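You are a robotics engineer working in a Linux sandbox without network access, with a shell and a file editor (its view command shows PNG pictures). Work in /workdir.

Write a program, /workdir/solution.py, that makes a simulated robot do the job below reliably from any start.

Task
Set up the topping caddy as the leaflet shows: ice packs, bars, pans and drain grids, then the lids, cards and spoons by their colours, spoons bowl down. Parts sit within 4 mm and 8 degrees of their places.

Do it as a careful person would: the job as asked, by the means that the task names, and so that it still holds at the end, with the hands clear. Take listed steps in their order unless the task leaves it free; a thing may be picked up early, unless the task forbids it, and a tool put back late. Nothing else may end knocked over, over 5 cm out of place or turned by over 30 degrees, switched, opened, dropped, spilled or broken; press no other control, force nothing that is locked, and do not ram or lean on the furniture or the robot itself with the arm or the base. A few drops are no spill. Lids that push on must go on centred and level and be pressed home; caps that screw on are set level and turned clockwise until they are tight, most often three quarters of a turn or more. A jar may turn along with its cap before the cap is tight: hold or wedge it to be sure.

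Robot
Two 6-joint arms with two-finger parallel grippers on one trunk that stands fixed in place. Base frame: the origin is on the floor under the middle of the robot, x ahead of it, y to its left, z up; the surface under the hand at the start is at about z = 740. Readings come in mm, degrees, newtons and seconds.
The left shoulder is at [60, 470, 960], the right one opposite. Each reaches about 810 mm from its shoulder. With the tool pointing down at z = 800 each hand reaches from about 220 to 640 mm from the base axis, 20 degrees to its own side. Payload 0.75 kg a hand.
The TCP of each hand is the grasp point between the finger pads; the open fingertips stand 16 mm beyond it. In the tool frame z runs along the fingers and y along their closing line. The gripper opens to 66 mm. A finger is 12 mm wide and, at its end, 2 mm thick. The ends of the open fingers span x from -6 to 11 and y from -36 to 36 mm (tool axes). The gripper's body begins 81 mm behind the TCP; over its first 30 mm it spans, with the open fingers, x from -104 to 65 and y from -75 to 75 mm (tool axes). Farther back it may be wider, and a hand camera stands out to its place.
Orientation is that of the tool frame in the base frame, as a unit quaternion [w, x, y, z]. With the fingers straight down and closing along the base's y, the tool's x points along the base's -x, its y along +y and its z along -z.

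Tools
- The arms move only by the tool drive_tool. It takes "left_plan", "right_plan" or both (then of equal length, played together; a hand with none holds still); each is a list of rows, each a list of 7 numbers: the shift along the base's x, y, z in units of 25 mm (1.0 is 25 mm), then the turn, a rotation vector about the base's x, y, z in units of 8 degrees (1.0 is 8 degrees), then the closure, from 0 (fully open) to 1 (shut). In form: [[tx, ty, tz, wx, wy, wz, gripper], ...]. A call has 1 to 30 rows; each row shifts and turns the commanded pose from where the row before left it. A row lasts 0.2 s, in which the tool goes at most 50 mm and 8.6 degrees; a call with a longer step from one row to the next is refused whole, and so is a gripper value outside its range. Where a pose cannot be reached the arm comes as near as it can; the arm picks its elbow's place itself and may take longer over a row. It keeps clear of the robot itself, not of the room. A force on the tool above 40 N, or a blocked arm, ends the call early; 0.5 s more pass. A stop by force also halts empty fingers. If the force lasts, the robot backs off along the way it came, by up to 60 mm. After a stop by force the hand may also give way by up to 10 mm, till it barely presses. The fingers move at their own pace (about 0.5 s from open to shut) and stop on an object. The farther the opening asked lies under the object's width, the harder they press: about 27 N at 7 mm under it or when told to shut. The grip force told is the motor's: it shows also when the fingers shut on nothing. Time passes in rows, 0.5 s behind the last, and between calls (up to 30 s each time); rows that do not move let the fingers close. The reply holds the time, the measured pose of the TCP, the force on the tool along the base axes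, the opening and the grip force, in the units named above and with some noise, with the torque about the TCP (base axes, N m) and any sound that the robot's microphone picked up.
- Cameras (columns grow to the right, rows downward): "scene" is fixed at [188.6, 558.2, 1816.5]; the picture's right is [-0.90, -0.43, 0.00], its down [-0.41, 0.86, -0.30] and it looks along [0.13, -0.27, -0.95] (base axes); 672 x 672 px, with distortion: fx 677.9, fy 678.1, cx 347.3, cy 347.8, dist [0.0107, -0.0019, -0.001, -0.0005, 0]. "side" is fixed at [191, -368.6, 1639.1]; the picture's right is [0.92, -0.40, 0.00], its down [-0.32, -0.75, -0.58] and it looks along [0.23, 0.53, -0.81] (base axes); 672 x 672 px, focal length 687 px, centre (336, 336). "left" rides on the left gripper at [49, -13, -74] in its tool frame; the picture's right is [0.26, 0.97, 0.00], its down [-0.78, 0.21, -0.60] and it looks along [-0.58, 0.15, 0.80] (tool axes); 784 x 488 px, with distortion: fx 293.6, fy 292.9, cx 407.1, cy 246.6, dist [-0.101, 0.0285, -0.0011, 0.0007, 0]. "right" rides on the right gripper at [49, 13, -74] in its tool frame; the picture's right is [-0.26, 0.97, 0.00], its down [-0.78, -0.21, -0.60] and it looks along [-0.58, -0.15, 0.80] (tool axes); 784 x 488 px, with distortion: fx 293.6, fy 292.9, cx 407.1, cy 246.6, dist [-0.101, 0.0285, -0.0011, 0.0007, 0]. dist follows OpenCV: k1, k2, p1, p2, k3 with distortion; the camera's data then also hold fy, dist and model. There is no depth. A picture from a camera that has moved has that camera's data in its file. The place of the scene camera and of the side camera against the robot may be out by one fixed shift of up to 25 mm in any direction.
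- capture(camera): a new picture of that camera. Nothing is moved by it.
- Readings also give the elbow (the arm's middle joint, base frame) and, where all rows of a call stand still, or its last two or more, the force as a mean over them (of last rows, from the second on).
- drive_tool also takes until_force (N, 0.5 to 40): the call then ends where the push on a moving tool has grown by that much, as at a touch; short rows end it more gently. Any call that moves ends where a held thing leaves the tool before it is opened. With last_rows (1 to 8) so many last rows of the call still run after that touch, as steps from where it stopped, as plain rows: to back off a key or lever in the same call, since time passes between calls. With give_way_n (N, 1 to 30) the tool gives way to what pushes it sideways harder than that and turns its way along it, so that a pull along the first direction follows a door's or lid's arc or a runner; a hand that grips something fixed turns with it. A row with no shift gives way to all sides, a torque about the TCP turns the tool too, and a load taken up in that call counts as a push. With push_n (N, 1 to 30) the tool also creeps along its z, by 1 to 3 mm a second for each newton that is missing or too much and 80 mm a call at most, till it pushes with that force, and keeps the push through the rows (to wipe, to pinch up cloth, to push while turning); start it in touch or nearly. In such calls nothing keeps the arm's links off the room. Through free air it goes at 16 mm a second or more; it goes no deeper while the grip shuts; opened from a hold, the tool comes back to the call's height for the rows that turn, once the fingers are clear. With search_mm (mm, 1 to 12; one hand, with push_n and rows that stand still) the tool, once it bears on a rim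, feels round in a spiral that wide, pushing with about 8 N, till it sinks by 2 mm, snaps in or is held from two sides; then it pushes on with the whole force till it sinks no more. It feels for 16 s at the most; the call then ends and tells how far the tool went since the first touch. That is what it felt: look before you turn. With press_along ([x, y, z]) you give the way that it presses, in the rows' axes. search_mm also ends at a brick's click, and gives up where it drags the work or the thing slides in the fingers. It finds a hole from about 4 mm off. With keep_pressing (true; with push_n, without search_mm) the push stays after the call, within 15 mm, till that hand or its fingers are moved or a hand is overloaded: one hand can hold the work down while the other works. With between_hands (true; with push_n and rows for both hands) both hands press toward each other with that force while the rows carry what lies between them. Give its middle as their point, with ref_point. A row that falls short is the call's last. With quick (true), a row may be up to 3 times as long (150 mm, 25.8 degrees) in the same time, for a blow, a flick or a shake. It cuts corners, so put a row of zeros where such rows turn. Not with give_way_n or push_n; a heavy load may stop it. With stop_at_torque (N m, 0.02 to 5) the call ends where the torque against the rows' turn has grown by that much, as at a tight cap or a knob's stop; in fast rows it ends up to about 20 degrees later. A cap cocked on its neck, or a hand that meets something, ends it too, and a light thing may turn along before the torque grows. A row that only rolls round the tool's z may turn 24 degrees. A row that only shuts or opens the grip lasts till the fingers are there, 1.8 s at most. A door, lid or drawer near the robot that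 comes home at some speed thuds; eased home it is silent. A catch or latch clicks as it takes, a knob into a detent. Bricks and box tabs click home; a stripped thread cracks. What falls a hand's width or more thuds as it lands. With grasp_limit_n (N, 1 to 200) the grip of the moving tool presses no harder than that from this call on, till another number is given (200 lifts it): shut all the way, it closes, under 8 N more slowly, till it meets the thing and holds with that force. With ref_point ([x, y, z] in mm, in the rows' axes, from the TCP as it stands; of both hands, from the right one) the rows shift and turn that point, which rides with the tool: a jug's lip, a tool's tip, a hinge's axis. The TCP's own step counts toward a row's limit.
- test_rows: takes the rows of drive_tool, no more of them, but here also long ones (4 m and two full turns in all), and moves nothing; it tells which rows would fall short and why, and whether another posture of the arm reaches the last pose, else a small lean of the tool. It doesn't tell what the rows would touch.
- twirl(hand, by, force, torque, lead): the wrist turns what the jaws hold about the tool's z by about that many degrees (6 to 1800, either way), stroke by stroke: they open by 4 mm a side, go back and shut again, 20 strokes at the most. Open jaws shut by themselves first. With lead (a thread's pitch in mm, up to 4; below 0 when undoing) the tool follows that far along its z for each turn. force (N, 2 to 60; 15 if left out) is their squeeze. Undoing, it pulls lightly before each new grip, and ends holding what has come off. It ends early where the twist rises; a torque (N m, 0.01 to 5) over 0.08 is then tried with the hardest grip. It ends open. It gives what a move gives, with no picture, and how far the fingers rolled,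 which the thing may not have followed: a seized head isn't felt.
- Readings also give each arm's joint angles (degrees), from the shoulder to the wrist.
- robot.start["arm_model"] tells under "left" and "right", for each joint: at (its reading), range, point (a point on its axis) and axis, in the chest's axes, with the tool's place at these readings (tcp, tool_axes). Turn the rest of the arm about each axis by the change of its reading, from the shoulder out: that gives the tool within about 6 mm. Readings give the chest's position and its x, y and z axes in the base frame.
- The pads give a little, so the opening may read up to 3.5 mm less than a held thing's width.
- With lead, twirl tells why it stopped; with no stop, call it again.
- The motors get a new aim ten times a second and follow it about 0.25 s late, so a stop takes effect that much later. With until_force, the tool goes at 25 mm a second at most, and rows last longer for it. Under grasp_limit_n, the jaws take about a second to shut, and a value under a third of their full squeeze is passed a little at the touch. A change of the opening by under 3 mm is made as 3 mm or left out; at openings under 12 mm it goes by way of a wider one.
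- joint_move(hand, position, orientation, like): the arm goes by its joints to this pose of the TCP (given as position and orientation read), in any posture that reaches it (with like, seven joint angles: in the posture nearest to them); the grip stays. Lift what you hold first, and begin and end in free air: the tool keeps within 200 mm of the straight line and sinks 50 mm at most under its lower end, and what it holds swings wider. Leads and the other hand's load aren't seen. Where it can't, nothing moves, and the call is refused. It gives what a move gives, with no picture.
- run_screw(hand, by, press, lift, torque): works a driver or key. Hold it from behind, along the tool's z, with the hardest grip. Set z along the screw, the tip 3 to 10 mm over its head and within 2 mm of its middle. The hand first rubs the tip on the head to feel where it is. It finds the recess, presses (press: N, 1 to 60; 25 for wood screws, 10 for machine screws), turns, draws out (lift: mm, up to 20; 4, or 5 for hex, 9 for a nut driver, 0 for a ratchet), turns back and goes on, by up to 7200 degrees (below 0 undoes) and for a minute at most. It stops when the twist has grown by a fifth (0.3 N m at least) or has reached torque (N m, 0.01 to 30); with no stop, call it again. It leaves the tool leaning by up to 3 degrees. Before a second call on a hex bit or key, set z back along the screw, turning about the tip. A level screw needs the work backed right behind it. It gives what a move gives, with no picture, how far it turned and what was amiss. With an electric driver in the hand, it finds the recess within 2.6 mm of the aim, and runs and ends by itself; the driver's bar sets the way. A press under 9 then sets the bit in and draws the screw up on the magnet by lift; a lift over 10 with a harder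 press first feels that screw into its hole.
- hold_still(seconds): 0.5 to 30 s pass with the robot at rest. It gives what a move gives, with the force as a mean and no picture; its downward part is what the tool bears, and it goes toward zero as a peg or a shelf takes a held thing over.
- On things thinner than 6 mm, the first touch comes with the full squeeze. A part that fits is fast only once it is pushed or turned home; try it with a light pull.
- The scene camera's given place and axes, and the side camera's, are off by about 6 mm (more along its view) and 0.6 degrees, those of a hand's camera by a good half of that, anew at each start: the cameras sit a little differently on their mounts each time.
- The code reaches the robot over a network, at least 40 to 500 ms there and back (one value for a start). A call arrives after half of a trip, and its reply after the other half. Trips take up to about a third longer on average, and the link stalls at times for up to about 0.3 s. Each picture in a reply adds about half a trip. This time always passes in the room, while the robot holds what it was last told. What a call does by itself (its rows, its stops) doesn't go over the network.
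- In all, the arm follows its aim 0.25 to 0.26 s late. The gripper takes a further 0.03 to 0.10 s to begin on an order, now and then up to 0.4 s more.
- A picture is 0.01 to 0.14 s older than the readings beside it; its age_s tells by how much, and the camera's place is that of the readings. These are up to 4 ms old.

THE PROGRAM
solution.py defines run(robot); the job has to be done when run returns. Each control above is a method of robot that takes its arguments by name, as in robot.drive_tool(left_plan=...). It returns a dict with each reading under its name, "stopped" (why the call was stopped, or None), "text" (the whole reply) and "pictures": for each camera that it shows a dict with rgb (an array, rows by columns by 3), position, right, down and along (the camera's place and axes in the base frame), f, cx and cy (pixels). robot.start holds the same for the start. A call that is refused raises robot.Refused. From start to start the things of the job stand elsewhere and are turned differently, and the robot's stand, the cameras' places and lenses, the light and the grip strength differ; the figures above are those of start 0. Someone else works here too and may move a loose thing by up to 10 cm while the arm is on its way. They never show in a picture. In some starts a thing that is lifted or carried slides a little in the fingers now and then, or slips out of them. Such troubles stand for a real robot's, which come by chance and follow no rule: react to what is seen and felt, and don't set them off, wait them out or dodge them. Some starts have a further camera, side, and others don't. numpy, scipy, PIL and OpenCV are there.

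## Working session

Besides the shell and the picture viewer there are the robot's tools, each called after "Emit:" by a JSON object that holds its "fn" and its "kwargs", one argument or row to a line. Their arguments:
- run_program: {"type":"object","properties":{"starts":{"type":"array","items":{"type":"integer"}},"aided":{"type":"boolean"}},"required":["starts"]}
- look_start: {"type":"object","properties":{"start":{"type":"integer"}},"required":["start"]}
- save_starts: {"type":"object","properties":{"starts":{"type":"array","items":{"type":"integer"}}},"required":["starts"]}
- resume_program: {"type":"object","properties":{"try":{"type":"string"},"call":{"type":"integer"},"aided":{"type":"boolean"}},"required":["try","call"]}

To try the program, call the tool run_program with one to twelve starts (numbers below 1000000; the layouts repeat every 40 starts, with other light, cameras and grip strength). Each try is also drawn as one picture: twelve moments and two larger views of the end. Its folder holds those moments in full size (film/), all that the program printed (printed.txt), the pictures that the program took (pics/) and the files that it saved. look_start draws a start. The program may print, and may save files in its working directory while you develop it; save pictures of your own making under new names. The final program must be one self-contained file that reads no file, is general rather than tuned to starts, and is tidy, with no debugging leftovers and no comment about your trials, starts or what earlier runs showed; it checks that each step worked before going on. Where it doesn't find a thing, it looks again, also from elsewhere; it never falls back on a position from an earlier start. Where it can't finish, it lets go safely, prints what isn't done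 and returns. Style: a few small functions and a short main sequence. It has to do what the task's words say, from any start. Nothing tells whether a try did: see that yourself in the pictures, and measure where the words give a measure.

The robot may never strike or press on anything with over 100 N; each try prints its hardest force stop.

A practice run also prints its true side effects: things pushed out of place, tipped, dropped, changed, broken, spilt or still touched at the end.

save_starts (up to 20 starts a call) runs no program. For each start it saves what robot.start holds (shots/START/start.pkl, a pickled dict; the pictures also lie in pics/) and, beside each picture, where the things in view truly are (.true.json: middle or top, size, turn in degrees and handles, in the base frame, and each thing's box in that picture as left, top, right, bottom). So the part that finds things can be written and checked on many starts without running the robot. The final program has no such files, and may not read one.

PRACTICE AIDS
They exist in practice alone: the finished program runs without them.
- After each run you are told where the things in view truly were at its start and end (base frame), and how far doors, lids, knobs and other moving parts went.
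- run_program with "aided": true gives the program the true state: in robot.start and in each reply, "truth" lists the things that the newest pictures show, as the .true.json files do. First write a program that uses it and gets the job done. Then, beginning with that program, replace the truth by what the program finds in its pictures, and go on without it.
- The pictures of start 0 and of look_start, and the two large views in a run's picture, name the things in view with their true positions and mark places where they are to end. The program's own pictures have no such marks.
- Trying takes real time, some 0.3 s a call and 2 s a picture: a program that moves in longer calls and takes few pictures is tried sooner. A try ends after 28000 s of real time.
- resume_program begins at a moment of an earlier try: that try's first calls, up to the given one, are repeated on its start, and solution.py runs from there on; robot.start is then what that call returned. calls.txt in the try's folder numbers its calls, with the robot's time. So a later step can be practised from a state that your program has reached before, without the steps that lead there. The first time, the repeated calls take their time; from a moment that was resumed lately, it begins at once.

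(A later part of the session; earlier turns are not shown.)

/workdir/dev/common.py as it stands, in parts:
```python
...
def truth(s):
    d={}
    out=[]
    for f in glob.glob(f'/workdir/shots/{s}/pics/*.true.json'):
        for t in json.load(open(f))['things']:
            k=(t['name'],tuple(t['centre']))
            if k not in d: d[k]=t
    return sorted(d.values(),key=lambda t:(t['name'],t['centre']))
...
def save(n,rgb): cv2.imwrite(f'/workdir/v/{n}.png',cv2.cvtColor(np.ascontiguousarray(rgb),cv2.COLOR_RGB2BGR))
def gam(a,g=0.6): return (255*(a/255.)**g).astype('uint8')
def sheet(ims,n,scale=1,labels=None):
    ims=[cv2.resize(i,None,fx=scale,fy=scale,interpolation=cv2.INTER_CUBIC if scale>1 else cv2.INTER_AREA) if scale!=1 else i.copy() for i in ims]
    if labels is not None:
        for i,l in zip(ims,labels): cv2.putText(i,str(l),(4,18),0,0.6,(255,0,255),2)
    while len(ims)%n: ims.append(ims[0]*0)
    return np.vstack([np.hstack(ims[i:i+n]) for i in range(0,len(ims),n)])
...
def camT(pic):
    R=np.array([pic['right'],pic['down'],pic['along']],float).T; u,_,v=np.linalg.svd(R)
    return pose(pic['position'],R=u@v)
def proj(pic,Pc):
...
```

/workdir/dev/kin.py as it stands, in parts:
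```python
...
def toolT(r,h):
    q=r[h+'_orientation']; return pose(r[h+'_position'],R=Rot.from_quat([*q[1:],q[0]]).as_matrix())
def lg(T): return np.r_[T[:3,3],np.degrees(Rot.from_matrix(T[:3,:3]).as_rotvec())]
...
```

View /workdir/v/a.png

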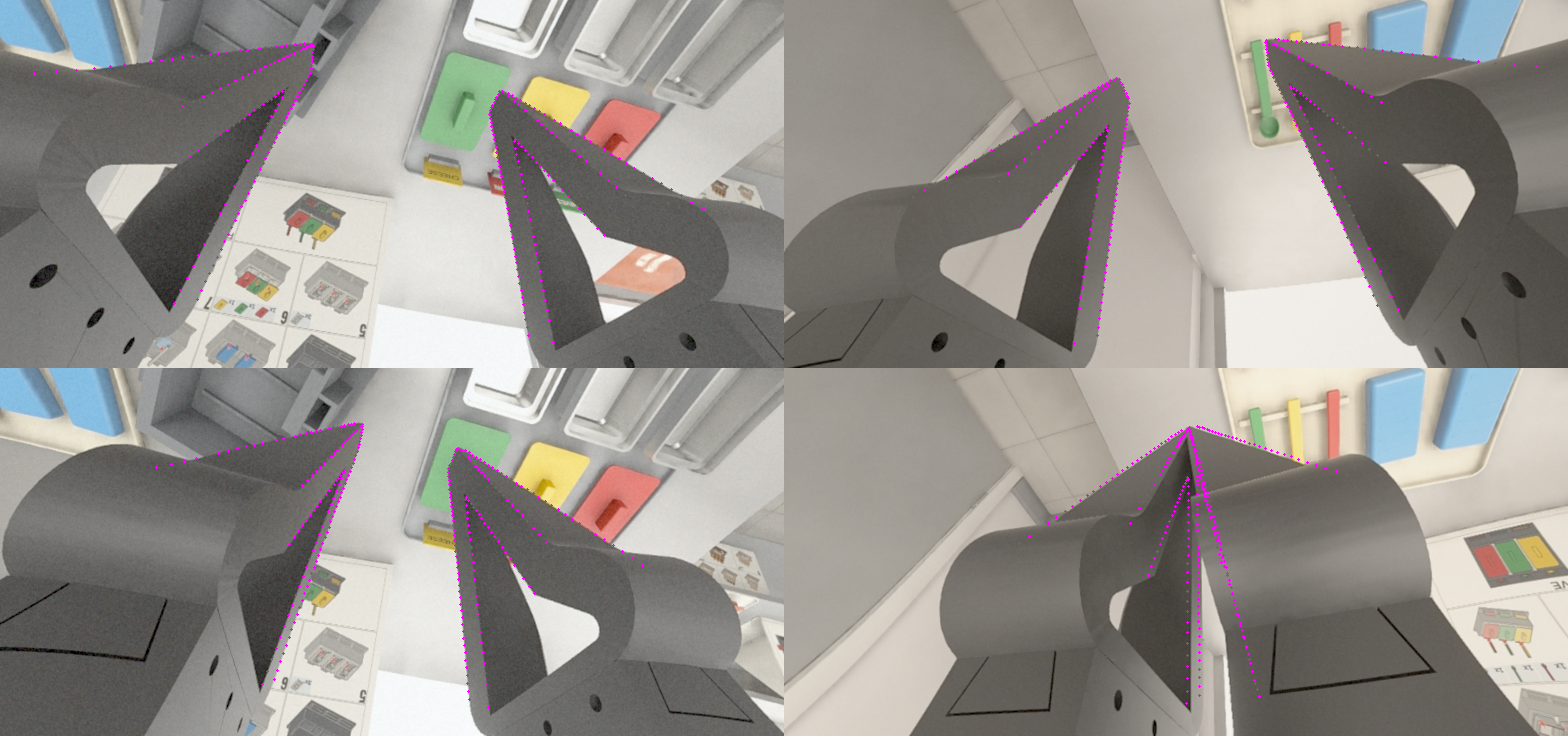

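View /workdir/v/b.png

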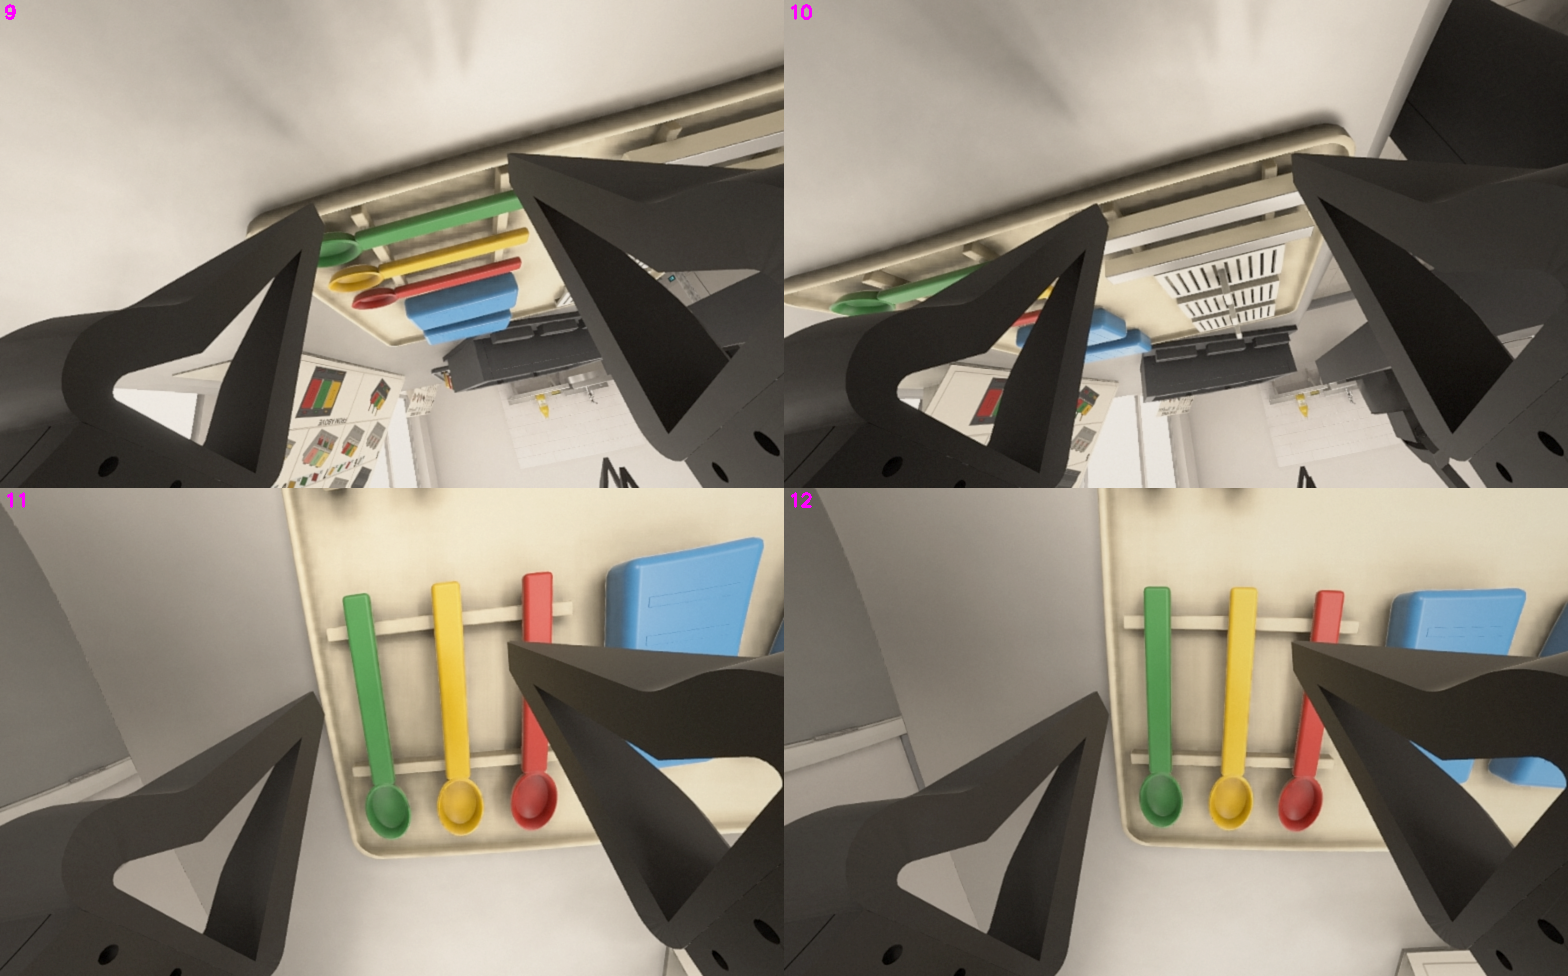

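```bash
mkdir -p /workdir/src; cd /workdir/src; cat > a_geometry.py <<'E'
"""Sets up the topping caddy: ice packs, bars, pans, drain grids, lids, cards and spoons.

Lengths are in mm and angles in degrees. A pose is a 4 x 4 matrix, in the base frame unless
its name says otherwise. Everything is found by fitting its shape to hand-camera pictures.
"""
import itertools
from dataclasses import dataclass, field

import cv2
import numpy as np
from scipy.optimize import least_squares

TABLE = 740.0
TRAY_FLOOR = TABLE + 4
UP = np.array([0.0, 0.0, 1.0])


# ---------------------------------------------------------------- poses

def rotation(vector):
    return cv2.Rodrigues(np.radians(np.asarray(vector, float)))[0]


def pose(at=(0, 0, 0), turn=(0, 0, 0)):
    """The pose at a point, turned by a rotation vector or a rotation matrix."""
    matrix = np.eye(4)
    matrix[:3, :3] = turn if np.ndim(turn) == 2 else rotation(turn)
    matrix[:3, 3] = at
    return matrix


def turned(x=0.0, y=0.0, z=0.0):
    return pose(turn=(x, y, z))


def raised(place, height):
    return pose((0, 0, height)) @ place


def invert(place):
    return pose(-place[:3, :3].T @ place[:3, 3], place[:3, :3].T)


def carry(place, points):
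    return np.asarray(points, float) @ place[:3, :3].T + place[:3, 3]


def from_twist(vector):
    return pose(vector[:3], vector[3:])


def to_twist(place):
    return np.r_[place[:3, 3], np.degrees(cv2.Rodrigues(place[:3, :3].copy())[0].ravel())]


def offset(origin, place):
    """Shift and turn of a pose, in the axes of another."""
    return to_twist(invert(origin) @ place)


def yaw_of(place):
    return np.degrees(np.arctan2(place[1, 0], place[0, 0]))


def tilt_of(place):
    return np.degrees(np.arccos(np.clip(place[2, 2], -1, 1)))


def squared_up(axes):
    u, _, v = np.linalg.svd(np.array(axes, float).T)
    return u @ v


def unit(vectors):
    return vectors / (np.linalg.norm(vectors, axis=-1, keepdims=True) + 1e-12)
E
cat > b_shapes.py <<'E'


# ---------------------------------------------------------------- shapes

def box(x, y, z):
    """A box from three spans; a single number spans that far to both sides of zero."""
    return np.array([(-s, s) if np.isscalar(s) else sorted(s) for s in (x, y, z)], float).T


def corners(block):
    return np.array(list(itertools.product(*block.T)))


def line(start, end, step=3.0):
    """Samples of a straight edge: rows of point and direction."""
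    start, end = np.array(start, float), np.array(end, float)
    count = max(1, round(np.linalg.norm(end - start) / step))
    points = start + (np.arange(count)[:, None] + 0.5) / count * (end - start)
    return np.hstack([points, np.tile(unit(end - start), (count, 1))])


def rounded(x, y, z, radius, facets=5):
    """The corner points of a level rectangle with round corners."""
    points = []
    for quarter, (sx, sy) in enumerate([(1, 1), (-1, 1), (-1, -1), (1, -1)]):
        for angle in np.radians(90 * quarter + np.linspace(0, 90, facets)):
            points.append((sx * (x - radius) + radius * np.cos(angle),
                           sy * (y - radius) + radius * np.sin(angle), z))
    return np.array(points)


def ring(x, y, z, radius=0.0, step=3.0):
    points = rounded(x, y, z, radius, 4 if radius else 1)
    return np.vstack([line(a, b, step) for a, b in zip(points, np.roll(points, -1, 0))])


def walls(outer, inner, z, at=(0, 0)):
    """The four boxes between two rectangles, each given by its half sizes."""
    sides = [box((s * inner[0], s * outer[0]), outer[1], z) for s in (-1, 1)]
    sides += [box(outer[0], (s * inner[1], s * outer[1]), z) for s in (-1, 1)]
    return [side + (*at, 0) for side in sides]


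def creases(blocks, step):
    """Samples of the edges that the union of some boxes really has."""
    blocks, samples = np.array(blocks), []
    for block in blocks:
        for a, b in itertools.combinations(corners(block), 2):
            if np.count_nonzero(a - b) != 1 or np.linalg.norm(a - b) < 5:
                continue
            edge = line(a, b, step)
            u, v = 0.2 * np.eye(3)[a == b]
            around = edge[:, None, None, :3] + np.array([u + v, u - v, v - u, -u - v])[:, None]
            filled = ((around > blocks[:, 0]) & (around < blocks[:, 1])).all(3).any(2).sum(1)
            samples.append(edge[filled % 2 == 1])
    return np.vstack(samples)


@dataclass(eq=False)
class Shape:
    """A kind of thing as it lies flat: z up, y along it, the origin under its middle."""
    name: str
    blocks: list                # boxes that fill it roughly
    edges: np.ndarray = None    # grey things are known by their edges,
    hulls: list = None          # coloured things by the outline of their convex pieces
    marks: np.ndarray = None    # the level edges, or the points in and around it, to search for
    turns: tuple = (0, 180)     # the turns about z that leave it the same

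    def __post_init__(self):
        self.blocks = np.array(self.blocks)
        self.bounds = np.array([self.blocks[:, 0].min(0), self.blocks[:, 1].max(0)])


def in_and_around(inside, around):
    return np.vstack([np.c_[inside, np.full(len(inside), 1 / len(inside))],
                      np.c_[around, np.full(len(around), -1 / len(around))]])


LANES = {"yellow": -76.0, "green": 0.0, "red": 76.0}    # along the caddy, as on the leaflet


def caddy_shape():
    blocks = [box(122, (-108, 94), (0, 10)), *walls((122, 67.7), (108.2, 53.6), (0, 58))]
    for side in (-1, 1):
        blocks += [box((side * 108.2, side * 122), 67.7, (58, 70)),
                   box(122, (side * 63.6, side * 67.7), (58, 70))]
        blocks += [box(x, (side * 53.6, side * 67.7), (58, 70))
                   for x in ((-122, -44.8), (-31.2, 31.2), (44.8, 122))]
        blocks += [box(1.9, 43.5, (10, 12.7)) + (side * x, 0, 0) for x in (20.8, 79.6)]
    for x in LANES.values():
        blocks += walls((17.5, 10.5), (13.5, 6.5), (10, 70), (x, 74.1))
        blocks += walls((29, 7.5), (26.2, 2.5), (10, 26), (x, -96.1))
    edges = creases(blocks, 7)
    return Shape("caddy", blocks, edges, marks=edges[edges[:, 2] > 69.9], turns=(0,))


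def tray_shape():
    blocks = [box(140, 165, (0, 4)), *walls((140, 165), (134, 159), (0, 12))]
    return Shape("tray", blocks, ring(140, 165, 10, 15, 8), marks=ring(140, 165, 10, 15, 16))


def ice_shape():
    radius = 4.0
    body = [rounded(25 - radius * (1 - np.cos(a)), 47.5 - radius * (1 - np.cos(a)),
                    10 + side * (10 - radius * (1 - np.sin(a))), radius * np.cos(a) + 0.01)
            for a in np.radians([0, 22, 45, 68, 90]) for side in (-1, 1)]
    marks = in_and_around(ring(21, 43, 14, 0, 12)[:, :3], ring(33, 55, 14, 0, 14)[:, :3])
    return Shape("ice pack", [box(25, 47.5, (0, 20))], hulls=[np.vstack(body)], marks=marks)


def bar_shape():
    blocks = [box(6, 62.5, (0, 12))]
    return Shape("bar", blocks, creases(blocks, 3), marks=ring(6, 62.5, 12, 0, 4))


def pan_shape():
    blocks = [box(29.5, 51, (0, 3)), *walls((29.5, 51), (27, 48.5), (0, 39)),
              *walls((35, 57.5), (27, 48.5), (36, 39)), *walls((35, 57.5), (32.3, 54.8), (36, 50))]
    edges = [ring(35, 57.5, 50, 9), ring(32.3, 54.8, 50, 6.5), ring(27, 48.5, 39, 7),
             ring(35, 57.5, 36, 9)]
    return Shape("pan", blocks, np.vstack(edges), marks=np.vstack(edges[:3])[::3])


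def grid_shape():
    blocks = [box(24.5, 46, (0, 9)), box(12, 2.5, (9, 29))]
    slots = np.vstack([line((-20, y + side, 9), (20, y + side, 9), 5)
                       for y in 8.7 * np.arange(-4.5, 5) for side in (-1.5, 1.5)])
    plate, tab = ring(24.5, 46, 9), creases(blocks[1:], 3)
    return Shape("drain grid", blocks, np.vstack([plate, slots, tab[tab[:, 2] > 10]]),
                 marks=np.vstack([plate[::2], slots[::3]]))


def lid_shape():
    blocks = [box(31, 53.5, (0, 8)), box(35, 57.5, (8, 11)), box(6, 20, (11, 29))]
    hulls = [np.vstack([rounded(35, 57.5, z, 7.5) for z in (8, 11)]),
             np.vstack([rounded(31, 53.5, z, 6) for z in (0, 8)]), corners(blocks[2])]
    marks = in_and_around(ring(30, 52, 10, 0, 14)[:, :3], ring(41, 63, 10, 0, 16)[:, :3])
    return Shape("lid", blocks, hulls=hulls, marks=marks)


def card_shape():
    blocks = [box(25, 1.5, (0, 40))]
    inside = [(x, 0, z) for x in np.linspace(-22, 22, 7) for z in (19, 37)]
    around = [(x, 0, z) for x in (-31, 31) for z in (19, 37)] + [(x, 0, 52) for x in (-16, 0, 16)]
    around += [(x, 0, -14) for x in (-16, 0, 16)]
    return Shape("card", blocks, hulls=[corners(blocks[0])], marks=in_and_around(inside, around))


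def spoon_shape():
    """The bowl lies at -y with its hollow up."""
    blocks = [box(6, (-30, 62.5), (1, 7)), box(12, (-62.5, -30), (0, 9))]
    bowl = [(12 * size * np.cos(a), 16.5 * size * np.sin(a) - 46, z)
            for a in np.radians(np.arange(0, 360, 15)) for size, z in ((1, 9), (0.9, 4), (0.6, 0))]
    inside = [(0, y, 6) for y in range(-20, 60, 9)] + [(x, -46, 8) for x in (-8, -8, 8, 8)]
    around = [(x, y, 6) for x in (-12, 12) for y in range(-15, 60, 14)] + [(0, 69, 6), (0, -69, 6)]
    return Shape("spoon", blocks, hulls=[corners(blocks[0]), np.array(bowl)],
                 marks=in_and_around(inside, around), turns=(0,))


CADDY, TRAY, ICE, BAR, PAN = caddy_shape(), tray_shape(), ice_shape(), bar_shape(), pan_shape()
GRID, LID, CARD, SPOON = grid_shape(), lid_shape(), card_shape(), spoon_shape()


@dataclass(eq=False)
class Thing:
    shape: Shape
    colour: str = None
    place: np.ndarray = None


# One finger in tool axes, with y counted from its pad.
TIP = 16.0
FINGER_EDGES = [((7.5, 0, 16), (-2.3, 0, 16)), ((-2.3, 0, 16), (-25.8, 6.4, -52)),
                ((7.25, 2.2, 16), (19.2, 26.6, -42)), ((7.5, 0, 16), (18.7, 6.2, -42)),
                ((1.85, 1.6, -4), (-18.2, 7.2, -56)), ((1.85, 1.6, -4), (9.8, 6.25, -45))]
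FINGER_PIECES = [
    np.array([(7.5, 0, 16), (-2.3, 0, 16), (7.3, 2.2, 16), (-2.3, 2.2, 16), (18.7, 6.2, -42),
              (19.2, 26.6, -42), (-25.8, 6.4, -52), (-25.8, 30, -52)]),
    np.array([(14 + 12 * np.cos(a), y, 12 * np.sin(a) - 53)
              for a in np.radians(np.arange(0, 360, 30)) for y in (7, 33)]),
    np.array([(x, y, z) for x, z in ((-28, -52), (18, -52), (22, -81), (-28, -81)) for y in (6.5, 38)])]


def both_fingers(points, gap):
    return [(np.asarray(points) + (0, gap / 2, 0)) * (1, side, 1) for side in (-1, 1)]


def fingers_shape(gap):
    edges = [line(*ends, 2) for edge in FINGER_EDGES for ends in both_fingers(edge, gap)]
    return Shape("fingers", [box(1, 1, (-100, -99))], np.vstack(edges))
E
cat > c_vision.py <<'E'


# ---------------------------------------------------------------- pictures

CHANNELS = {"red": [0], "green": [1], "blue": [2], "yellow": [0, 1]}
RANDOM = np.random.default_rng(0)


def camera_pose(data):
    return pose(data["position"], squared_up([data["right"], data["down"], data["along"]]))


def tint(rgb, colour):
    """How strongly each pixel has a colour, whatever its brightness."""
    high = rgb[..., CHANNELS[colour]].min(-1)
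    low = np.delete(rgb, CHANNELS[colour], -1).max(-1)
    return np.maximum((high - low) / (high + low + 20) - (0.1 if colour == "yellow" else 0), 0)


def slopes(image):
    return [cv2.Sobel(image, -1, *order, scale=1 / 8) for order in ((1, 0), (0, 1))]


def edge_tensor(rgb):
    """Products xx, xy and yy of the brightness slopes, relative to the local brightness."""
    light = cv2.GaussianBlur(rgb, (0, 0), 4) + 30
    x, y = (slope / light for slope in slopes(cv2.GaussianBlur(rgb, (0, 0), 0.8)))
    return np.dstack([(x * x).mean(2), (x * y).mean(2), (y * y).mean(2)])


def sample(image, pixels, how=cv2.INTER_LINEAR):
    return cv2.remap(image, pixels.astype(np.float32), None, how, borderMode=cv2.BORDER_REPLICATE)


class View:
    """A picture, the pose of its camera and the pixels that the fingers leave clear."""

    def __init__(self, data, place, fingers=()):
        self.data, self.place = data, place
        self.rgb = data["rgb"][..., :3].astype(np.float32)
        self.clear = np.zeros(self.rgb.shape[:2], np.uint8)
        self.clear[3:-3, 3:-3] = 1
        self.layers = {}
        if len(fingers):
            self.clear &= ~self.covered(fingers)

    def seen_from(self, place):
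        """The same picture, with its camera's pose given in another frame."""
        view = object.__new__(View)
        view.__dict__.update(self.__dict__, place=place)
        return view

    def covered(self, pieces):
        """The pixels behind convex pieces that are given in the camera's axes."""
        mask = np.zeros_like(self.clear)
        for piece in pieces:
            pairs = np.array(list(itertools.combinations(piece, 2)))
            share = np.linspace(0, 1, 12)[:, None, None]
            points = (pairs[:, 0] * share + pairs[:, 1] * (1 - share)).reshape(-1, 3)
            points = points[points[:, 2] > 3]
            hull = cv2.convexHull((points[:, :2] / points[:, 2:]).astype(np.float32))[:, 0]
            rim = np.vstack([np.linspace(a, b, 20) for a, b in zip(hull, np.roll(hull, -1, 0))])
            cv2.fillPoly(mask, [self.project(np.c_[rim, np.ones(len(rim))]).astype(np.int32)], 1)
        return cv2.dilate(mask, np.ones((9, 9), np.uint8))

    def project(self, points):
        """Pixels of points that are given in the camera's axes."""
        depth = np.maximum(points[..., 2], 1e-3)
        x, y = points[..., 0] / depth, points[..., 1] / depth
        k1, k2, p1, p2, k3 = self.data.get("dist", np.zeros(5))
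        r = np.minimum(x * x + y * y, 3.5)
        scale = 1 + r * (k1 + r * (k2 + r * k3))
        u = x * scale + 2 * p1 * x * y + p2 * (r + 2 * x * x)
        v = y * scale + 2 * p2 * x * y + p1 * (r + 2 * y * y)
        u, v = self.data["f"] * u, self.data.get("fy", self.data["f"]) * v
        return np.clip(np.stack([u + self.data["cx"], v + self.data["cy"]], -1), -9000, 9000)

    def pixels(self, points):
        return self.project(carry(invert(self.place), points))

    def shows(self, pixels):
        height, width = self.clear.shape
        spot = np.clip(np.rint(pixels), 0, (width - 1, height - 1)).astype(int)
        return self.clear[spot[..., 1], spot[..., 0]] > 0

    def layer(self, colour):
        """The slopes of a colour, or without one the edge tensor, and their noise level."""
        if colour not in self.layers:
            if colour:
                layer = np.dstack(slopes(tint(cv2.GaussianBlur(self.rgb, (0, 0), 0.9), colour)))
                self.layers[colour] = layer, 0.02
            else:
                layer = edge_tensor(self.rgb)
                noise = np.sqrt(np.median((layer[..., 0] + layer[..., 2])[self.clear > 0]))
                self.layers[colour] = layer, 1.6 * noise + 0.002
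        return self.layers[colour]

    def edges_near(self, pixels, normals, reach, colour):
        """Where edges cross the normals through some pixels: their distances and weights."""
        layer, noise = self.layer(colour)
        steps = np.arange(-reach - 1, reach + 1.1, 1.0 if reach > 8 else 0.5)
        x, y = normals[:, :1], normals[:, 1:]
        track = pixels[:, None] + steps[:, None] * normals[:, None]
        aside = 1.5 * np.hstack([-y, x])[:, None]
        values = sum(sample(layer, track + k * aside, cv2.INTER_CUBIC) for k in (-1, 0, 1)) / 3
        if colour:
            across = -(values[..., 0] * x + values[..., 1] * y)
            whole = np.hypot(values[..., 0], values[..., 1])
        else:
            across = values[..., 0] * x * x + 2 * values[..., 1] * x * y + values[..., 2] * y * y
            across, whole = np.sqrt(abs(across)), np.sqrt(abs(values[..., 0] + values[..., 2]))
        before, here, after = across[:, :-2], across[:, 1:-1], across[:, 2:]
        peak = (here > before) & (here >= after) & (here > noise) & (here > 0.9 * whole[:, 1:-1])
        weight = peak * self.shows(track[:, 1:-1]) * here / (abs(here) + 2 * noise)
        nudge = 0.5 * (before - after) / np.minimum(before - 2 * here + after, -1e-9)
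        where = steps[1:-1] + np.clip(nudge, -0.5, 0.5) * (steps[1] - steps[0])
        best = np.argsort(-weight, 1)[:, :2 + int(reach // 5)]
        return np.take_along_axis(where, best, 1), np.take_along_axis(weight, best, 1)


# ---------------------------------------------------------------- fitting a shape to pictures

def hidden(points, eye, blocks, margin):
    """Whether boxes, grown by a margin, stand between points and the eye."""
    rays = (eye - points)[:, None] + 1e-9
    a = (blocks[:, 0] - margin - points[:, None]) / rays
    b = (blocks[:, 1] + margin - points[:, None]) / rays
    enter, leave = np.minimum(a, b).max(2), np.maximum(a, b).min(2)
    return ((enter < leave) & (leave > 1e-3) & (enter < 1)).any(1)


def outline(hulls, in_camera):
    """Samples of the outline of convex pieces, running clockwise in the picture."""
    def flat(points):
        points = carry(in_camera, points)
        return points[:, :2] / np.maximum(points[:, 2:], 1)

    rims = [hull[cv2.convexHull(flat(hull).astype(np.float32), returnPoints=False)[:, 0]]
            for hull in hulls]
    samples = []
    for rim in rims:
        ends = np.roll(rim, -1, 0)
        run = np.r_[0, np.cumsum(np.linalg.norm(flat(ends) - flat(rim), axis=1))]
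        spots = np.linspace(0, run[-1], int(np.clip(run[-1] * 80, 40, 160)), endpoint=False)
        side = np.searchsorted(run, spots, "right") - 1
        share = (spots - run[side]) / (run[side + 1] - run[side])
        edge = np.hstack([rim[side] + share[:, None] * (ends - rim)[side], unit(ends - rim)[side]])
        for other in (flat(other) for other in rims if other is not rim):
            along, to = np.roll(other, -1, 0) - other, flat(edge[:, :3])[:, None] - other
            edge = edge[(along[:, 0] * to[..., 1] < along[:, 1] * to[..., 0]).any(1)]
        samples.append(edge)
    return np.vstack(samples)


def visible_edges(shape, place, view, others):
    """The points of a shape's edges that a view should show, with their pixels and normals."""
    eye = view.place[:3, 3]
    if shape.hulls:
        edges = outline(shape.hulls, invert(view.place) @ place)
    else:
        edges = shape.edges
        edges = edges[~hidden(edges[:, :3], carry(invert(place), eye), shape.blocks, -0.4)]
    points = carry(place, edges[:, :3])
    pixels = view.pixels(points)
    along = view.pixels(carry(place, edges[:, :3] + 0.1 * edges[:, 3:])) - pixels
    keep = view.shows(pixels) & (carry(invert(view.place), points)[:, 2] > 20)
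    keep &= np.linalg.norm(along, axis=1) > (0 if shape.hulls else 0.03)
    for other in others:
        back = invert(other.place)
        local, local_eye = carry(back, points), carry(back, eye)
        near = np.flatnonzero(keep & hidden(local, local_eye, other.shape.bounds[None], 1))
        keep[near] = ~hidden(local[near], local_eye, other.shape.blocks, 0.5)
    along = unit(along[keep])
    return points[keep], pixels[keep], np.c_[along[:, 1], -along[:, 0]]


def edge_gains(view, points, pixels, normals, frame):
    """How far each edge point moves along its normal as the shape shifts and turns in a frame."""
    pull = np.stack([((view.pixels(points + 0.05 * axis) - pixels) * normals).sum(1) / 0.05
                     for axis in frame[:3, :3].T], 1)
    return np.hstack([pull, np.radians(np.cross(carry(invert(frame), points), pull))])


@dataclass
class Fit:
    place: np.ndarray
    support: float = 0.0            # the share of the expected edges that the pictures show
    count: int = 0                  # how many edge points were expected
    certainty: np.ndarray = None    # the pose's information matrix, from the pictures alone


def settle(twists, gains, where, weight, spread, blurs):
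    """Draws each of many pose guesses onto the edges near it; gives the best and its certainty."""
    pairs = (gains[:, :, None] * gains[:, None]).reshape(-1, 36)
    for blur in blurs:
        miss = where - (twists @ gains.T)[..., None]
        near = weight / (1 + (miss / blur) ** 2) ** 2
        total = near.sum(2) + 1e-9
        trust = total / (total + 0.3) / (2 * max(blur, 1) ** 2)
        goal = (near * where).sum(2) / total
        certainty = (trust @ pairs).reshape(-1, 6, 6)
        twists = np.linalg.solve(certainty + np.diag(spread ** -2), ((trust * goal) @ gains)[..., None])[..., 0]
    best = np.argmax(near.max(2).sum(1) - 0.01 * len(gains) * ((twists / spread) ** 2).sum(1))
    return twists[best], certainty[best]


def fit(thing, views, guess, spread, others=(), frame=None):
    """Fits a thing to views. Its guessed pose may be off by spread, along and about a frame."""
    frame = guess if frame is None else frame
    spread, twist = np.array(spread, float), np.zeros(6)
    result = Fit(guess)
    for share, tries in ((1.0, 120), (0.35, 40), (0.05, 1), (0.0, 1)):
        seen = [(view, *visible_edges(thing.shape, result.place, view, others)) for view in views]
        seen = [entry for entry in seen if len(entry[1])]
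        if sum(len(entry[1]) for entry in seen) < 12:
            return Fit(guess)
        gains = np.vstack([edge_gains(*entry, frame) for entry in seen])
        blur = share * np.percentile(np.linalg.norm(gains * spread, axis=1), 80)
        reach = np.clip(np.ceil(2.5 * blur), 4, 45)
        where, weight = map(np.vstack, zip(*(view.edges_near(pixels, normals, reach, thing.colour)
                                             for view, _, pixels, normals in seen)))
        some = slice(None, None, 1 + len(gains) // 300 if tries > 1 else 1)
        twists = twist + share * spread * RANDOM.normal(size=(tries, 6)) * (np.arange(tries) > 0)[:, None]
        blurs = np.geomspace(np.clip(blur / 2, 1.2, 6), 1, 7)
        twist, certainty = settle(twists, gains[some], (where + (gains @ twist)[:, None])[some],
                                  weight[some], spread, blurs)
        found = ((abs(where) < 1.3) & (weight > 0)).any(1)
        result = Fit(frame @ from_twist(twist) @ invert(frame) @ guess, found.mean(), len(found), certainty)
    return result


# ---------------------------------------------------------------- searching the table

CELL = 2


def level_grid(area, height, step):
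    (x0, x1), (y0, y1) = area
    x, y = np.meshgrid(np.arange(x0, x1, step), np.arange(y0, y1, step))
    return np.dstack([x, y, np.full(x.shape, height)])


def top_view(views, area, height, colour):
    """What the views show on a level plane: a colour's share, or edges as doubled directions."""
    total = count = 0
    for view in views:
        points = level_grid(area, height, CELL if colour else CELL / 2)
        pixels = view.pixels(points)
        rays = view.place[:3, 3] - points
        weight = view.shows(pixels) * (rays[..., 2] / np.linalg.norm(rays, axis=2)) ** 4
        if colour:
            value = np.clip(tint(sample(view.rgb, pixels), colour) / 0.1 - 0.8, 0, 1)[..., None]
        else:
            xx, xy, yy = cv2.split(cv2.blur(edge_tensor(sample(view.rgb, pixels)), (3, 3)))
            value = np.dstack([xx - yy, 2 * xy]) / (xx + yy + (2.5 * view.layer(None)[1]) ** 2)[..., None]
        total, count = total + value * weight[..., None], count + weight
    result = (total / (count[..., None] + 0.02)).astype(np.float32)
    return result if colour else result[::2, ::2]


def search(thing, views, area, ground, most):
    """The likeliest poses of a thing that lies flat in an area of the table."""
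    marks, margin = thing.shape.marks, int(np.linalg.norm(thing.shape.marks[:, :2], axis=1).max() / CELL) + 2
    wide = np.array(area) + np.array([-margin, margin]) * CELL
    levels = {z: top_view(views, wide, ground + z, thing.colour) for z in np.unique(marks[:, 2])}
    rows, columns = np.array(next(iter(levels.values())).shape[:2]) - 2 * margin
    best, best_yaw = np.full((rows, columns), -1, np.float32), np.zeros((rows, columns))
    for yaw in np.arange(0, 360 / len(thing.shape.turns), min(6, 110 / margin)):
        spots = margin + np.rint(carry(turned(z=yaw), marks[:, :3])[:, :2] / CELL).astype(int)
        score, layers = np.zeros((rows, columns), np.float32), {}
        for (column, row), mark in zip(spots, marks):
            key = mark[2], round(mark[3], 3) if thing.colour else round(np.degrees(np.arctan2(mark[4], mark[3])) % 180)
            if key not in layers:
                if thing.colour:
                    layers[key] = levels[key[0]][..., 0] * key[1]
                else:
                    double = np.radians(2 * (key[1] + yaw))
                    layer = levels[key[0]] @ -np.float32([np.cos(double), np.sin(double)])
                    layers[key] = cv2.dilate(layer, np.ones((2, 2), np.uint8)) / len(marks)
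            score += layers[key][row:row + rows, column:column + columns]
        best_yaw[score > best], best = yaw, np.maximum(best, score)
    peaks = np.argwhere((best == cv2.dilate(best, np.ones((9, 9), np.uint8))) & (best > 0.1))
    peaks = sorted(map(tuple, peaks), key=lambda peak: -best[peak])[:most]
    return [(best[row, column], pose((area[0][0] + CELL * column, area[1][0] + CELL * row, ground),
                                     (0, 0, best_yaw[row, column]))) for row, column in peaks]
E
cat > /workdir/dev/lib.py <<'E'
import glob,time,sys,pickle
import numpy as np, cv2
from common import truth,start,save,gam,sheet,plot
for _f in sorted(glob.glob('/workdir/src/[a-y]_*.py')): exec(compile(open(_f).read(),_f,'exec'))
np.set_printoptions(suppress=True,linewidth=200,precision=2)
def draw(view,items,others=(),sc=1,g=.7,mask=False,im=None):
    im=gam(view.data['rgb'][...,:3],g) if im is None else im
    if mask: im=im.copy(); im[view.clear==0]=im[view.clear==0]//2+np.uint8([0,60,0])
    if sc!=1: im=cv2.resize(im,None,fx=sc,fy=sc,interpolation=cv2.INTER_CUBIC)
    im=np.ascontiguousarray(im)
    for th,pl in items:
        P,px,n=visible_edges(th.shape,pl,view,[o for o in others if o is not th])
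        if not len(P): continue
        w,k=view.edges_near(px,n,4,th.colour); ok=((abs(w)<1.3)&(k>0)).any(1)
        for q,o in zip(px,ok): cv2.circle(im,tuple(np.round((q+.5)*sc-.5).astype(int)),1,(255,0,255) if o else (0,255,255),-1)
    return im
def toolT(r,h):
    from scipy.spatial.transform import Rotation as Rot
    q=r[h+'_orientation']; return pose(r[h+'_position'],Rot.from_quat([*q[1:],q[0]]).as_matrix())
E
cd /workdir/dev; cat > t.py <<'E'
from lib import *
V=pickle.load(open('../runs/004_start0/views.pkl','rb'))
M={}
for h,idx in (('left',[0,3,7,16,21]),('right',[29,33,37,41])):
    C0=invert(toolT(V[idx[0]]['read'],h))@camera_pose(V[idx[0]]['pic'])
    t=time.time(); f=fit(Thing(fingers_shape(66)),[View(V[i]['pic'],C0) for i in idx],pose(),(3,3,3,.4,.4,.4),frame=C0)
    print(h,to_twist(f.place),f.support,f.count,time.time()-t); M[h]=invert(f.place)@C0
    for i in idx: f=fit(Thing(fingers_shape(66)),[View(V[i]['pic'],C0)],pose(),(3,3,3,.4,.4,.4),frame=C0); print('  ',to_twist(f.place),f.support,f.count)
ims=[]
for i in (42,45,46,51):
    v=V[i];h=v['hand']; g=v['read'][h+'_finger_gap']
    t=time.time();w=View(v['pic'],M[h],[carry(invert(M[h]),p) for piece in FINGER_PIECES for p in both_fingers(piece,g)]);print(time.time()-t)
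    ims.append(draw(w,[],mask=True,g=.5))
save('a',sheet(ims,2,.8))
E
python t.py
```

```text
left [-0.38 -0.51  1.04  0.14  0.1   0.08] 0.8282894736842106 1520 0.23897266387939453
   [-0.38 -0.47  1.03  0.09  0.1   0.08] 0.8289473684210527 304
   [-0.4  -0.5   1.11  0.13  0.1   0.07] 0.8782894736842105 304
   [-0.42 -0.51  1.06  0.14  0.04  0.07] 0.7894736842105263 304
   [-0.37 -0.49  1.01  0.1   0.11  0.07] 0.8026315789473685 304
   [-0.36 -0.54  0.99  0.16  0.11  0.05] 0.8388157894736842 304
right [ 2.77  2.82 -0.12  0.02  0.12 -0.33] 0.9221854304635762 1208 0.15670228004455566
   [ 2.75  2.83 -0.08  0.02  0.11 -0.31] 0.9172185430463576 302
   [ 2.76  2.83 -0.14  0.02  0.1  -0.31] 0.9003322259136213 301
   [ 2.75  2.82 -0.04  0.03  0.12 -0.32] 0.9403973509933775 302
   [ 2.77  2.81 -0.14  0.03  0.13 -0.33] 0.9403973509933775 302
0.004515171051025391
0.003759622573852539
0.003353118896484375
0.003406524658203125
```

View /workdir/v/a.png

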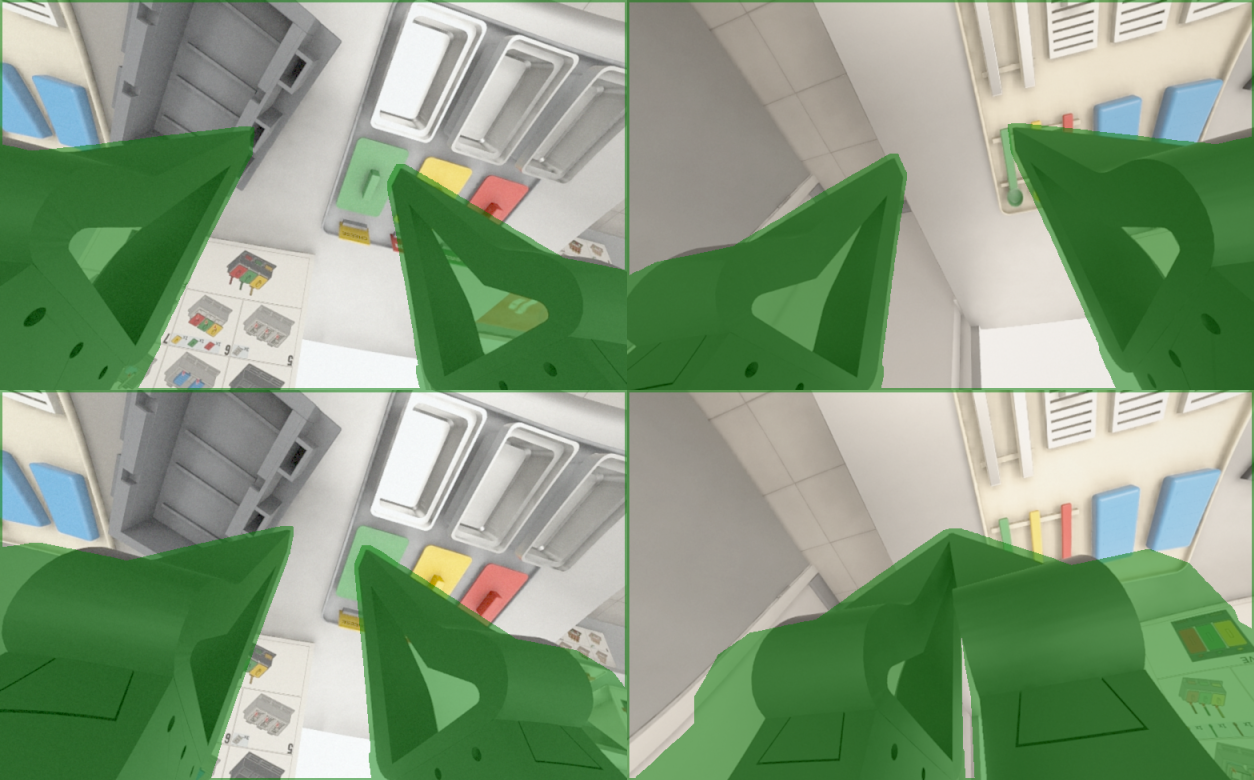

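```bash
cd /workdir/src; python - <<'E'
import re
s=open('b_shapes.py').read()
s=s.replace("(14 + 12 * np.cos(a), y, 12 * np.sin(a) - 53)","(14 + 13.2 * np.cos(a), y, 13.2 * np.sin(a) - 53)").replace("for y in (7, 33)]","for y in (7, 29)]").replace("for y in (6.5, 38)])]","for y in (6.5, 30)])]")
open('b_shapes.py','w').write(s)
E
cd ../dev; cat > t.py <<'E'
from lib import *
import collections
D=collections.defaultdict(list)
for s in range(40):
    for t in truth(s):
        n=t['name'].split()[-1]; c=np.array(t['centre'][:2]); sh=np.array([60,470 if n in('pan','lid','card','caddy') else -470]); d=c-sh
        D[n].append([*c,np.hypot(*d),np.degrees(np.arctan2(d[1],d[0])),np.hypot(*(c-[60,470]))])
for n,a in D.items(): print(n,np.min(a,0),np.max(a,0))
for s in range(40):
    c=[t for t in truth(s) if 'caddy' in t['name']][0]; p=[t['centre'][:2] for t in truth(s) if t['name']=='topping pan']; g=[t['centre'][:2] for t in truth(s) if 'yellow topping' in t['name']]
    print(s,c['centre'][:2],c['yaw'],np.mean(p,0),g,end=' | ' if s%2==0 else '\n')
E
python t.py
```

```text
card [577.   277.   522.4  -18.43 522.4 ] [689.   655.   645.05  19.48 645.05]
grid [ 356.   -209.    436.6    36.71  519.31] [485.    44.   663.1   59.98 763.9 ]
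lid [488.   271.   429.6  -22.14 429.6 ] [599.   566.   559.22  12.5  559.22]
spoon [ 528.   -359.    509.93   12.05  765.32] [ 642.   -134.    647.21   35.56  978.59]
pack [ 511.   -223.    559.22   26.02  622.49] [623.    42.   732.03  48.56 868.38]
bar [ 360.   -382.    323.21   15.8   678.87] [ 490.   -138.    502.67   47.71  906.99]
caddy [416.    59.   419.55 -44.07 419.55] [557.   248.   604.29 -28.42 604.29]
pan [346.   271.   289.13 -29.76 289.13] [458.   660.   424.98  33.05 424.98]
0 [416.0, 248.0] -22.0 [352.33 566.  ] [[530.0, -134.0]] | 1 [461.0, 166.0] 180.0 [358. 465.] [[537.0, -250.0]]
2 [465.0, 78.0] -164.0 [408. 365.] [[587.0, -314.0]] | 3 [474.0, 202.0] 11.0 [408. 515.] [[590.0, -188.0]]
4 [516.0, 181.0] 5.0 [458. 465.] [[634.0, -215.0]] | 5 [507.0, 225.0] -85.0 [408. 515.] [[578.0, -180.0]]
6 [468.0, 129.0] 83.0 [408. 415.] [[597.0, -283.0]] | 7 [525.0, 111.0] -91.0 [402. 408.] [[590.0, -274.0]]
8 [515.0, 102.0] -88.0 [458. 415.] [[625.0, -273.0]] | 9 [479.0, 102.0] 15.0 [402. 418.] [[590.0, -267.0]]
10 [478.0, 118.0] -93.0 [408. 415.] [[583.0, -255.0]] | 11 [465.0, 162.0] -101.0 [358. 465.] [[541.0, -240.0]]
12 [498.0, 107.0] -78.0 [408. 415.] [[580.0, -282.0]] | 13 [517.0, 116.0] -81.0 [406.67 416.  ] [[583.0, -275.0]]
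14 [518.0, 96.0] -97.0 [408. 415.] [[584.0, -271.0]] | 15 [463.0, 217.0] -21.0 [408. 515.] [[581.0, -170.0]]
16 [507.0, 117.0] -101.0 [408. 415.] [[588.0, -275.0]] | 17 [499.0, 71.0] -84.0 [408. 365.] [[590.0, -299.0]]
18 [470.0, 87.0] -90.0 [397. 412.] [[584.0, -271.0]] | 19 [551.0, 168.0] 99.0 [458. 465.] [[635.0, -221.0]]
20 [529.0, 116.0] 89.0 [408. 415.] [[593.0, -259.0]] | 21 [479.0, 95.0] -175.0 [408. 415.] [[583.0, -291.0]]
22 [427.0, 158.0] -90.0 [350. 465.] [[532.0, -224.0]] | 23 [468.0, 188.0] -92.0 [347.33 505.  ] [[535.0, -171.0]]
24 [418.0, 212.0] -75.0 [358. 515.] [[537.0, -194.0]] | 25 [554.0, 158.0] -77.0 [458. 465.] [[640.0, -228.0]]
26 [466.0, 206.0] -97.0 [358. 515.] [[529.0, -173.0]] | 27 [464.0, 93.0] 11.0 [408. 415.] [[595.0, -286.0]]
28 [503.0, 59.0] -89.0 [408. 365.] [[577.0, -319.0]] | 29 [475.0, 211.0] -90.0 [408. 515.] [[576.0, -174.0]]
30 [452.0, 229.0] -90.0 [358. 515.] [[535.0, -175.0]] | 31 [557.0, 201.0] -175.0 [458. 515.] [[634.0, -171.0]]
32 [473.0, 181.0] -87.0 [358. 465.] [[535.0, -223.0]] | 33 [485.0, 106.0] -102.0 [408. 415.] [[585.0, -265.0]]
34 [463.0, 159.0] -97.0 [408. 465.] [[584.0, -217.0]] | 35 [516.0, 214.0] -87.0 [458. 515.] [[634.0, -171.0]]
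36 [508.0, 221.0] -91.0 [408. 515.] [[591.0, -174.0]] | 37 [492.0, 76.0] -176.0 [408. 365.] [[581.0, -321.0]]
38 [456.0, 154.0] -161.0 [405.67 462.  ] [[577.0, -234.0]] | 39 [447.0, 154.0] -85.0 [358. 465.] [[535.0, -239.0]]
```

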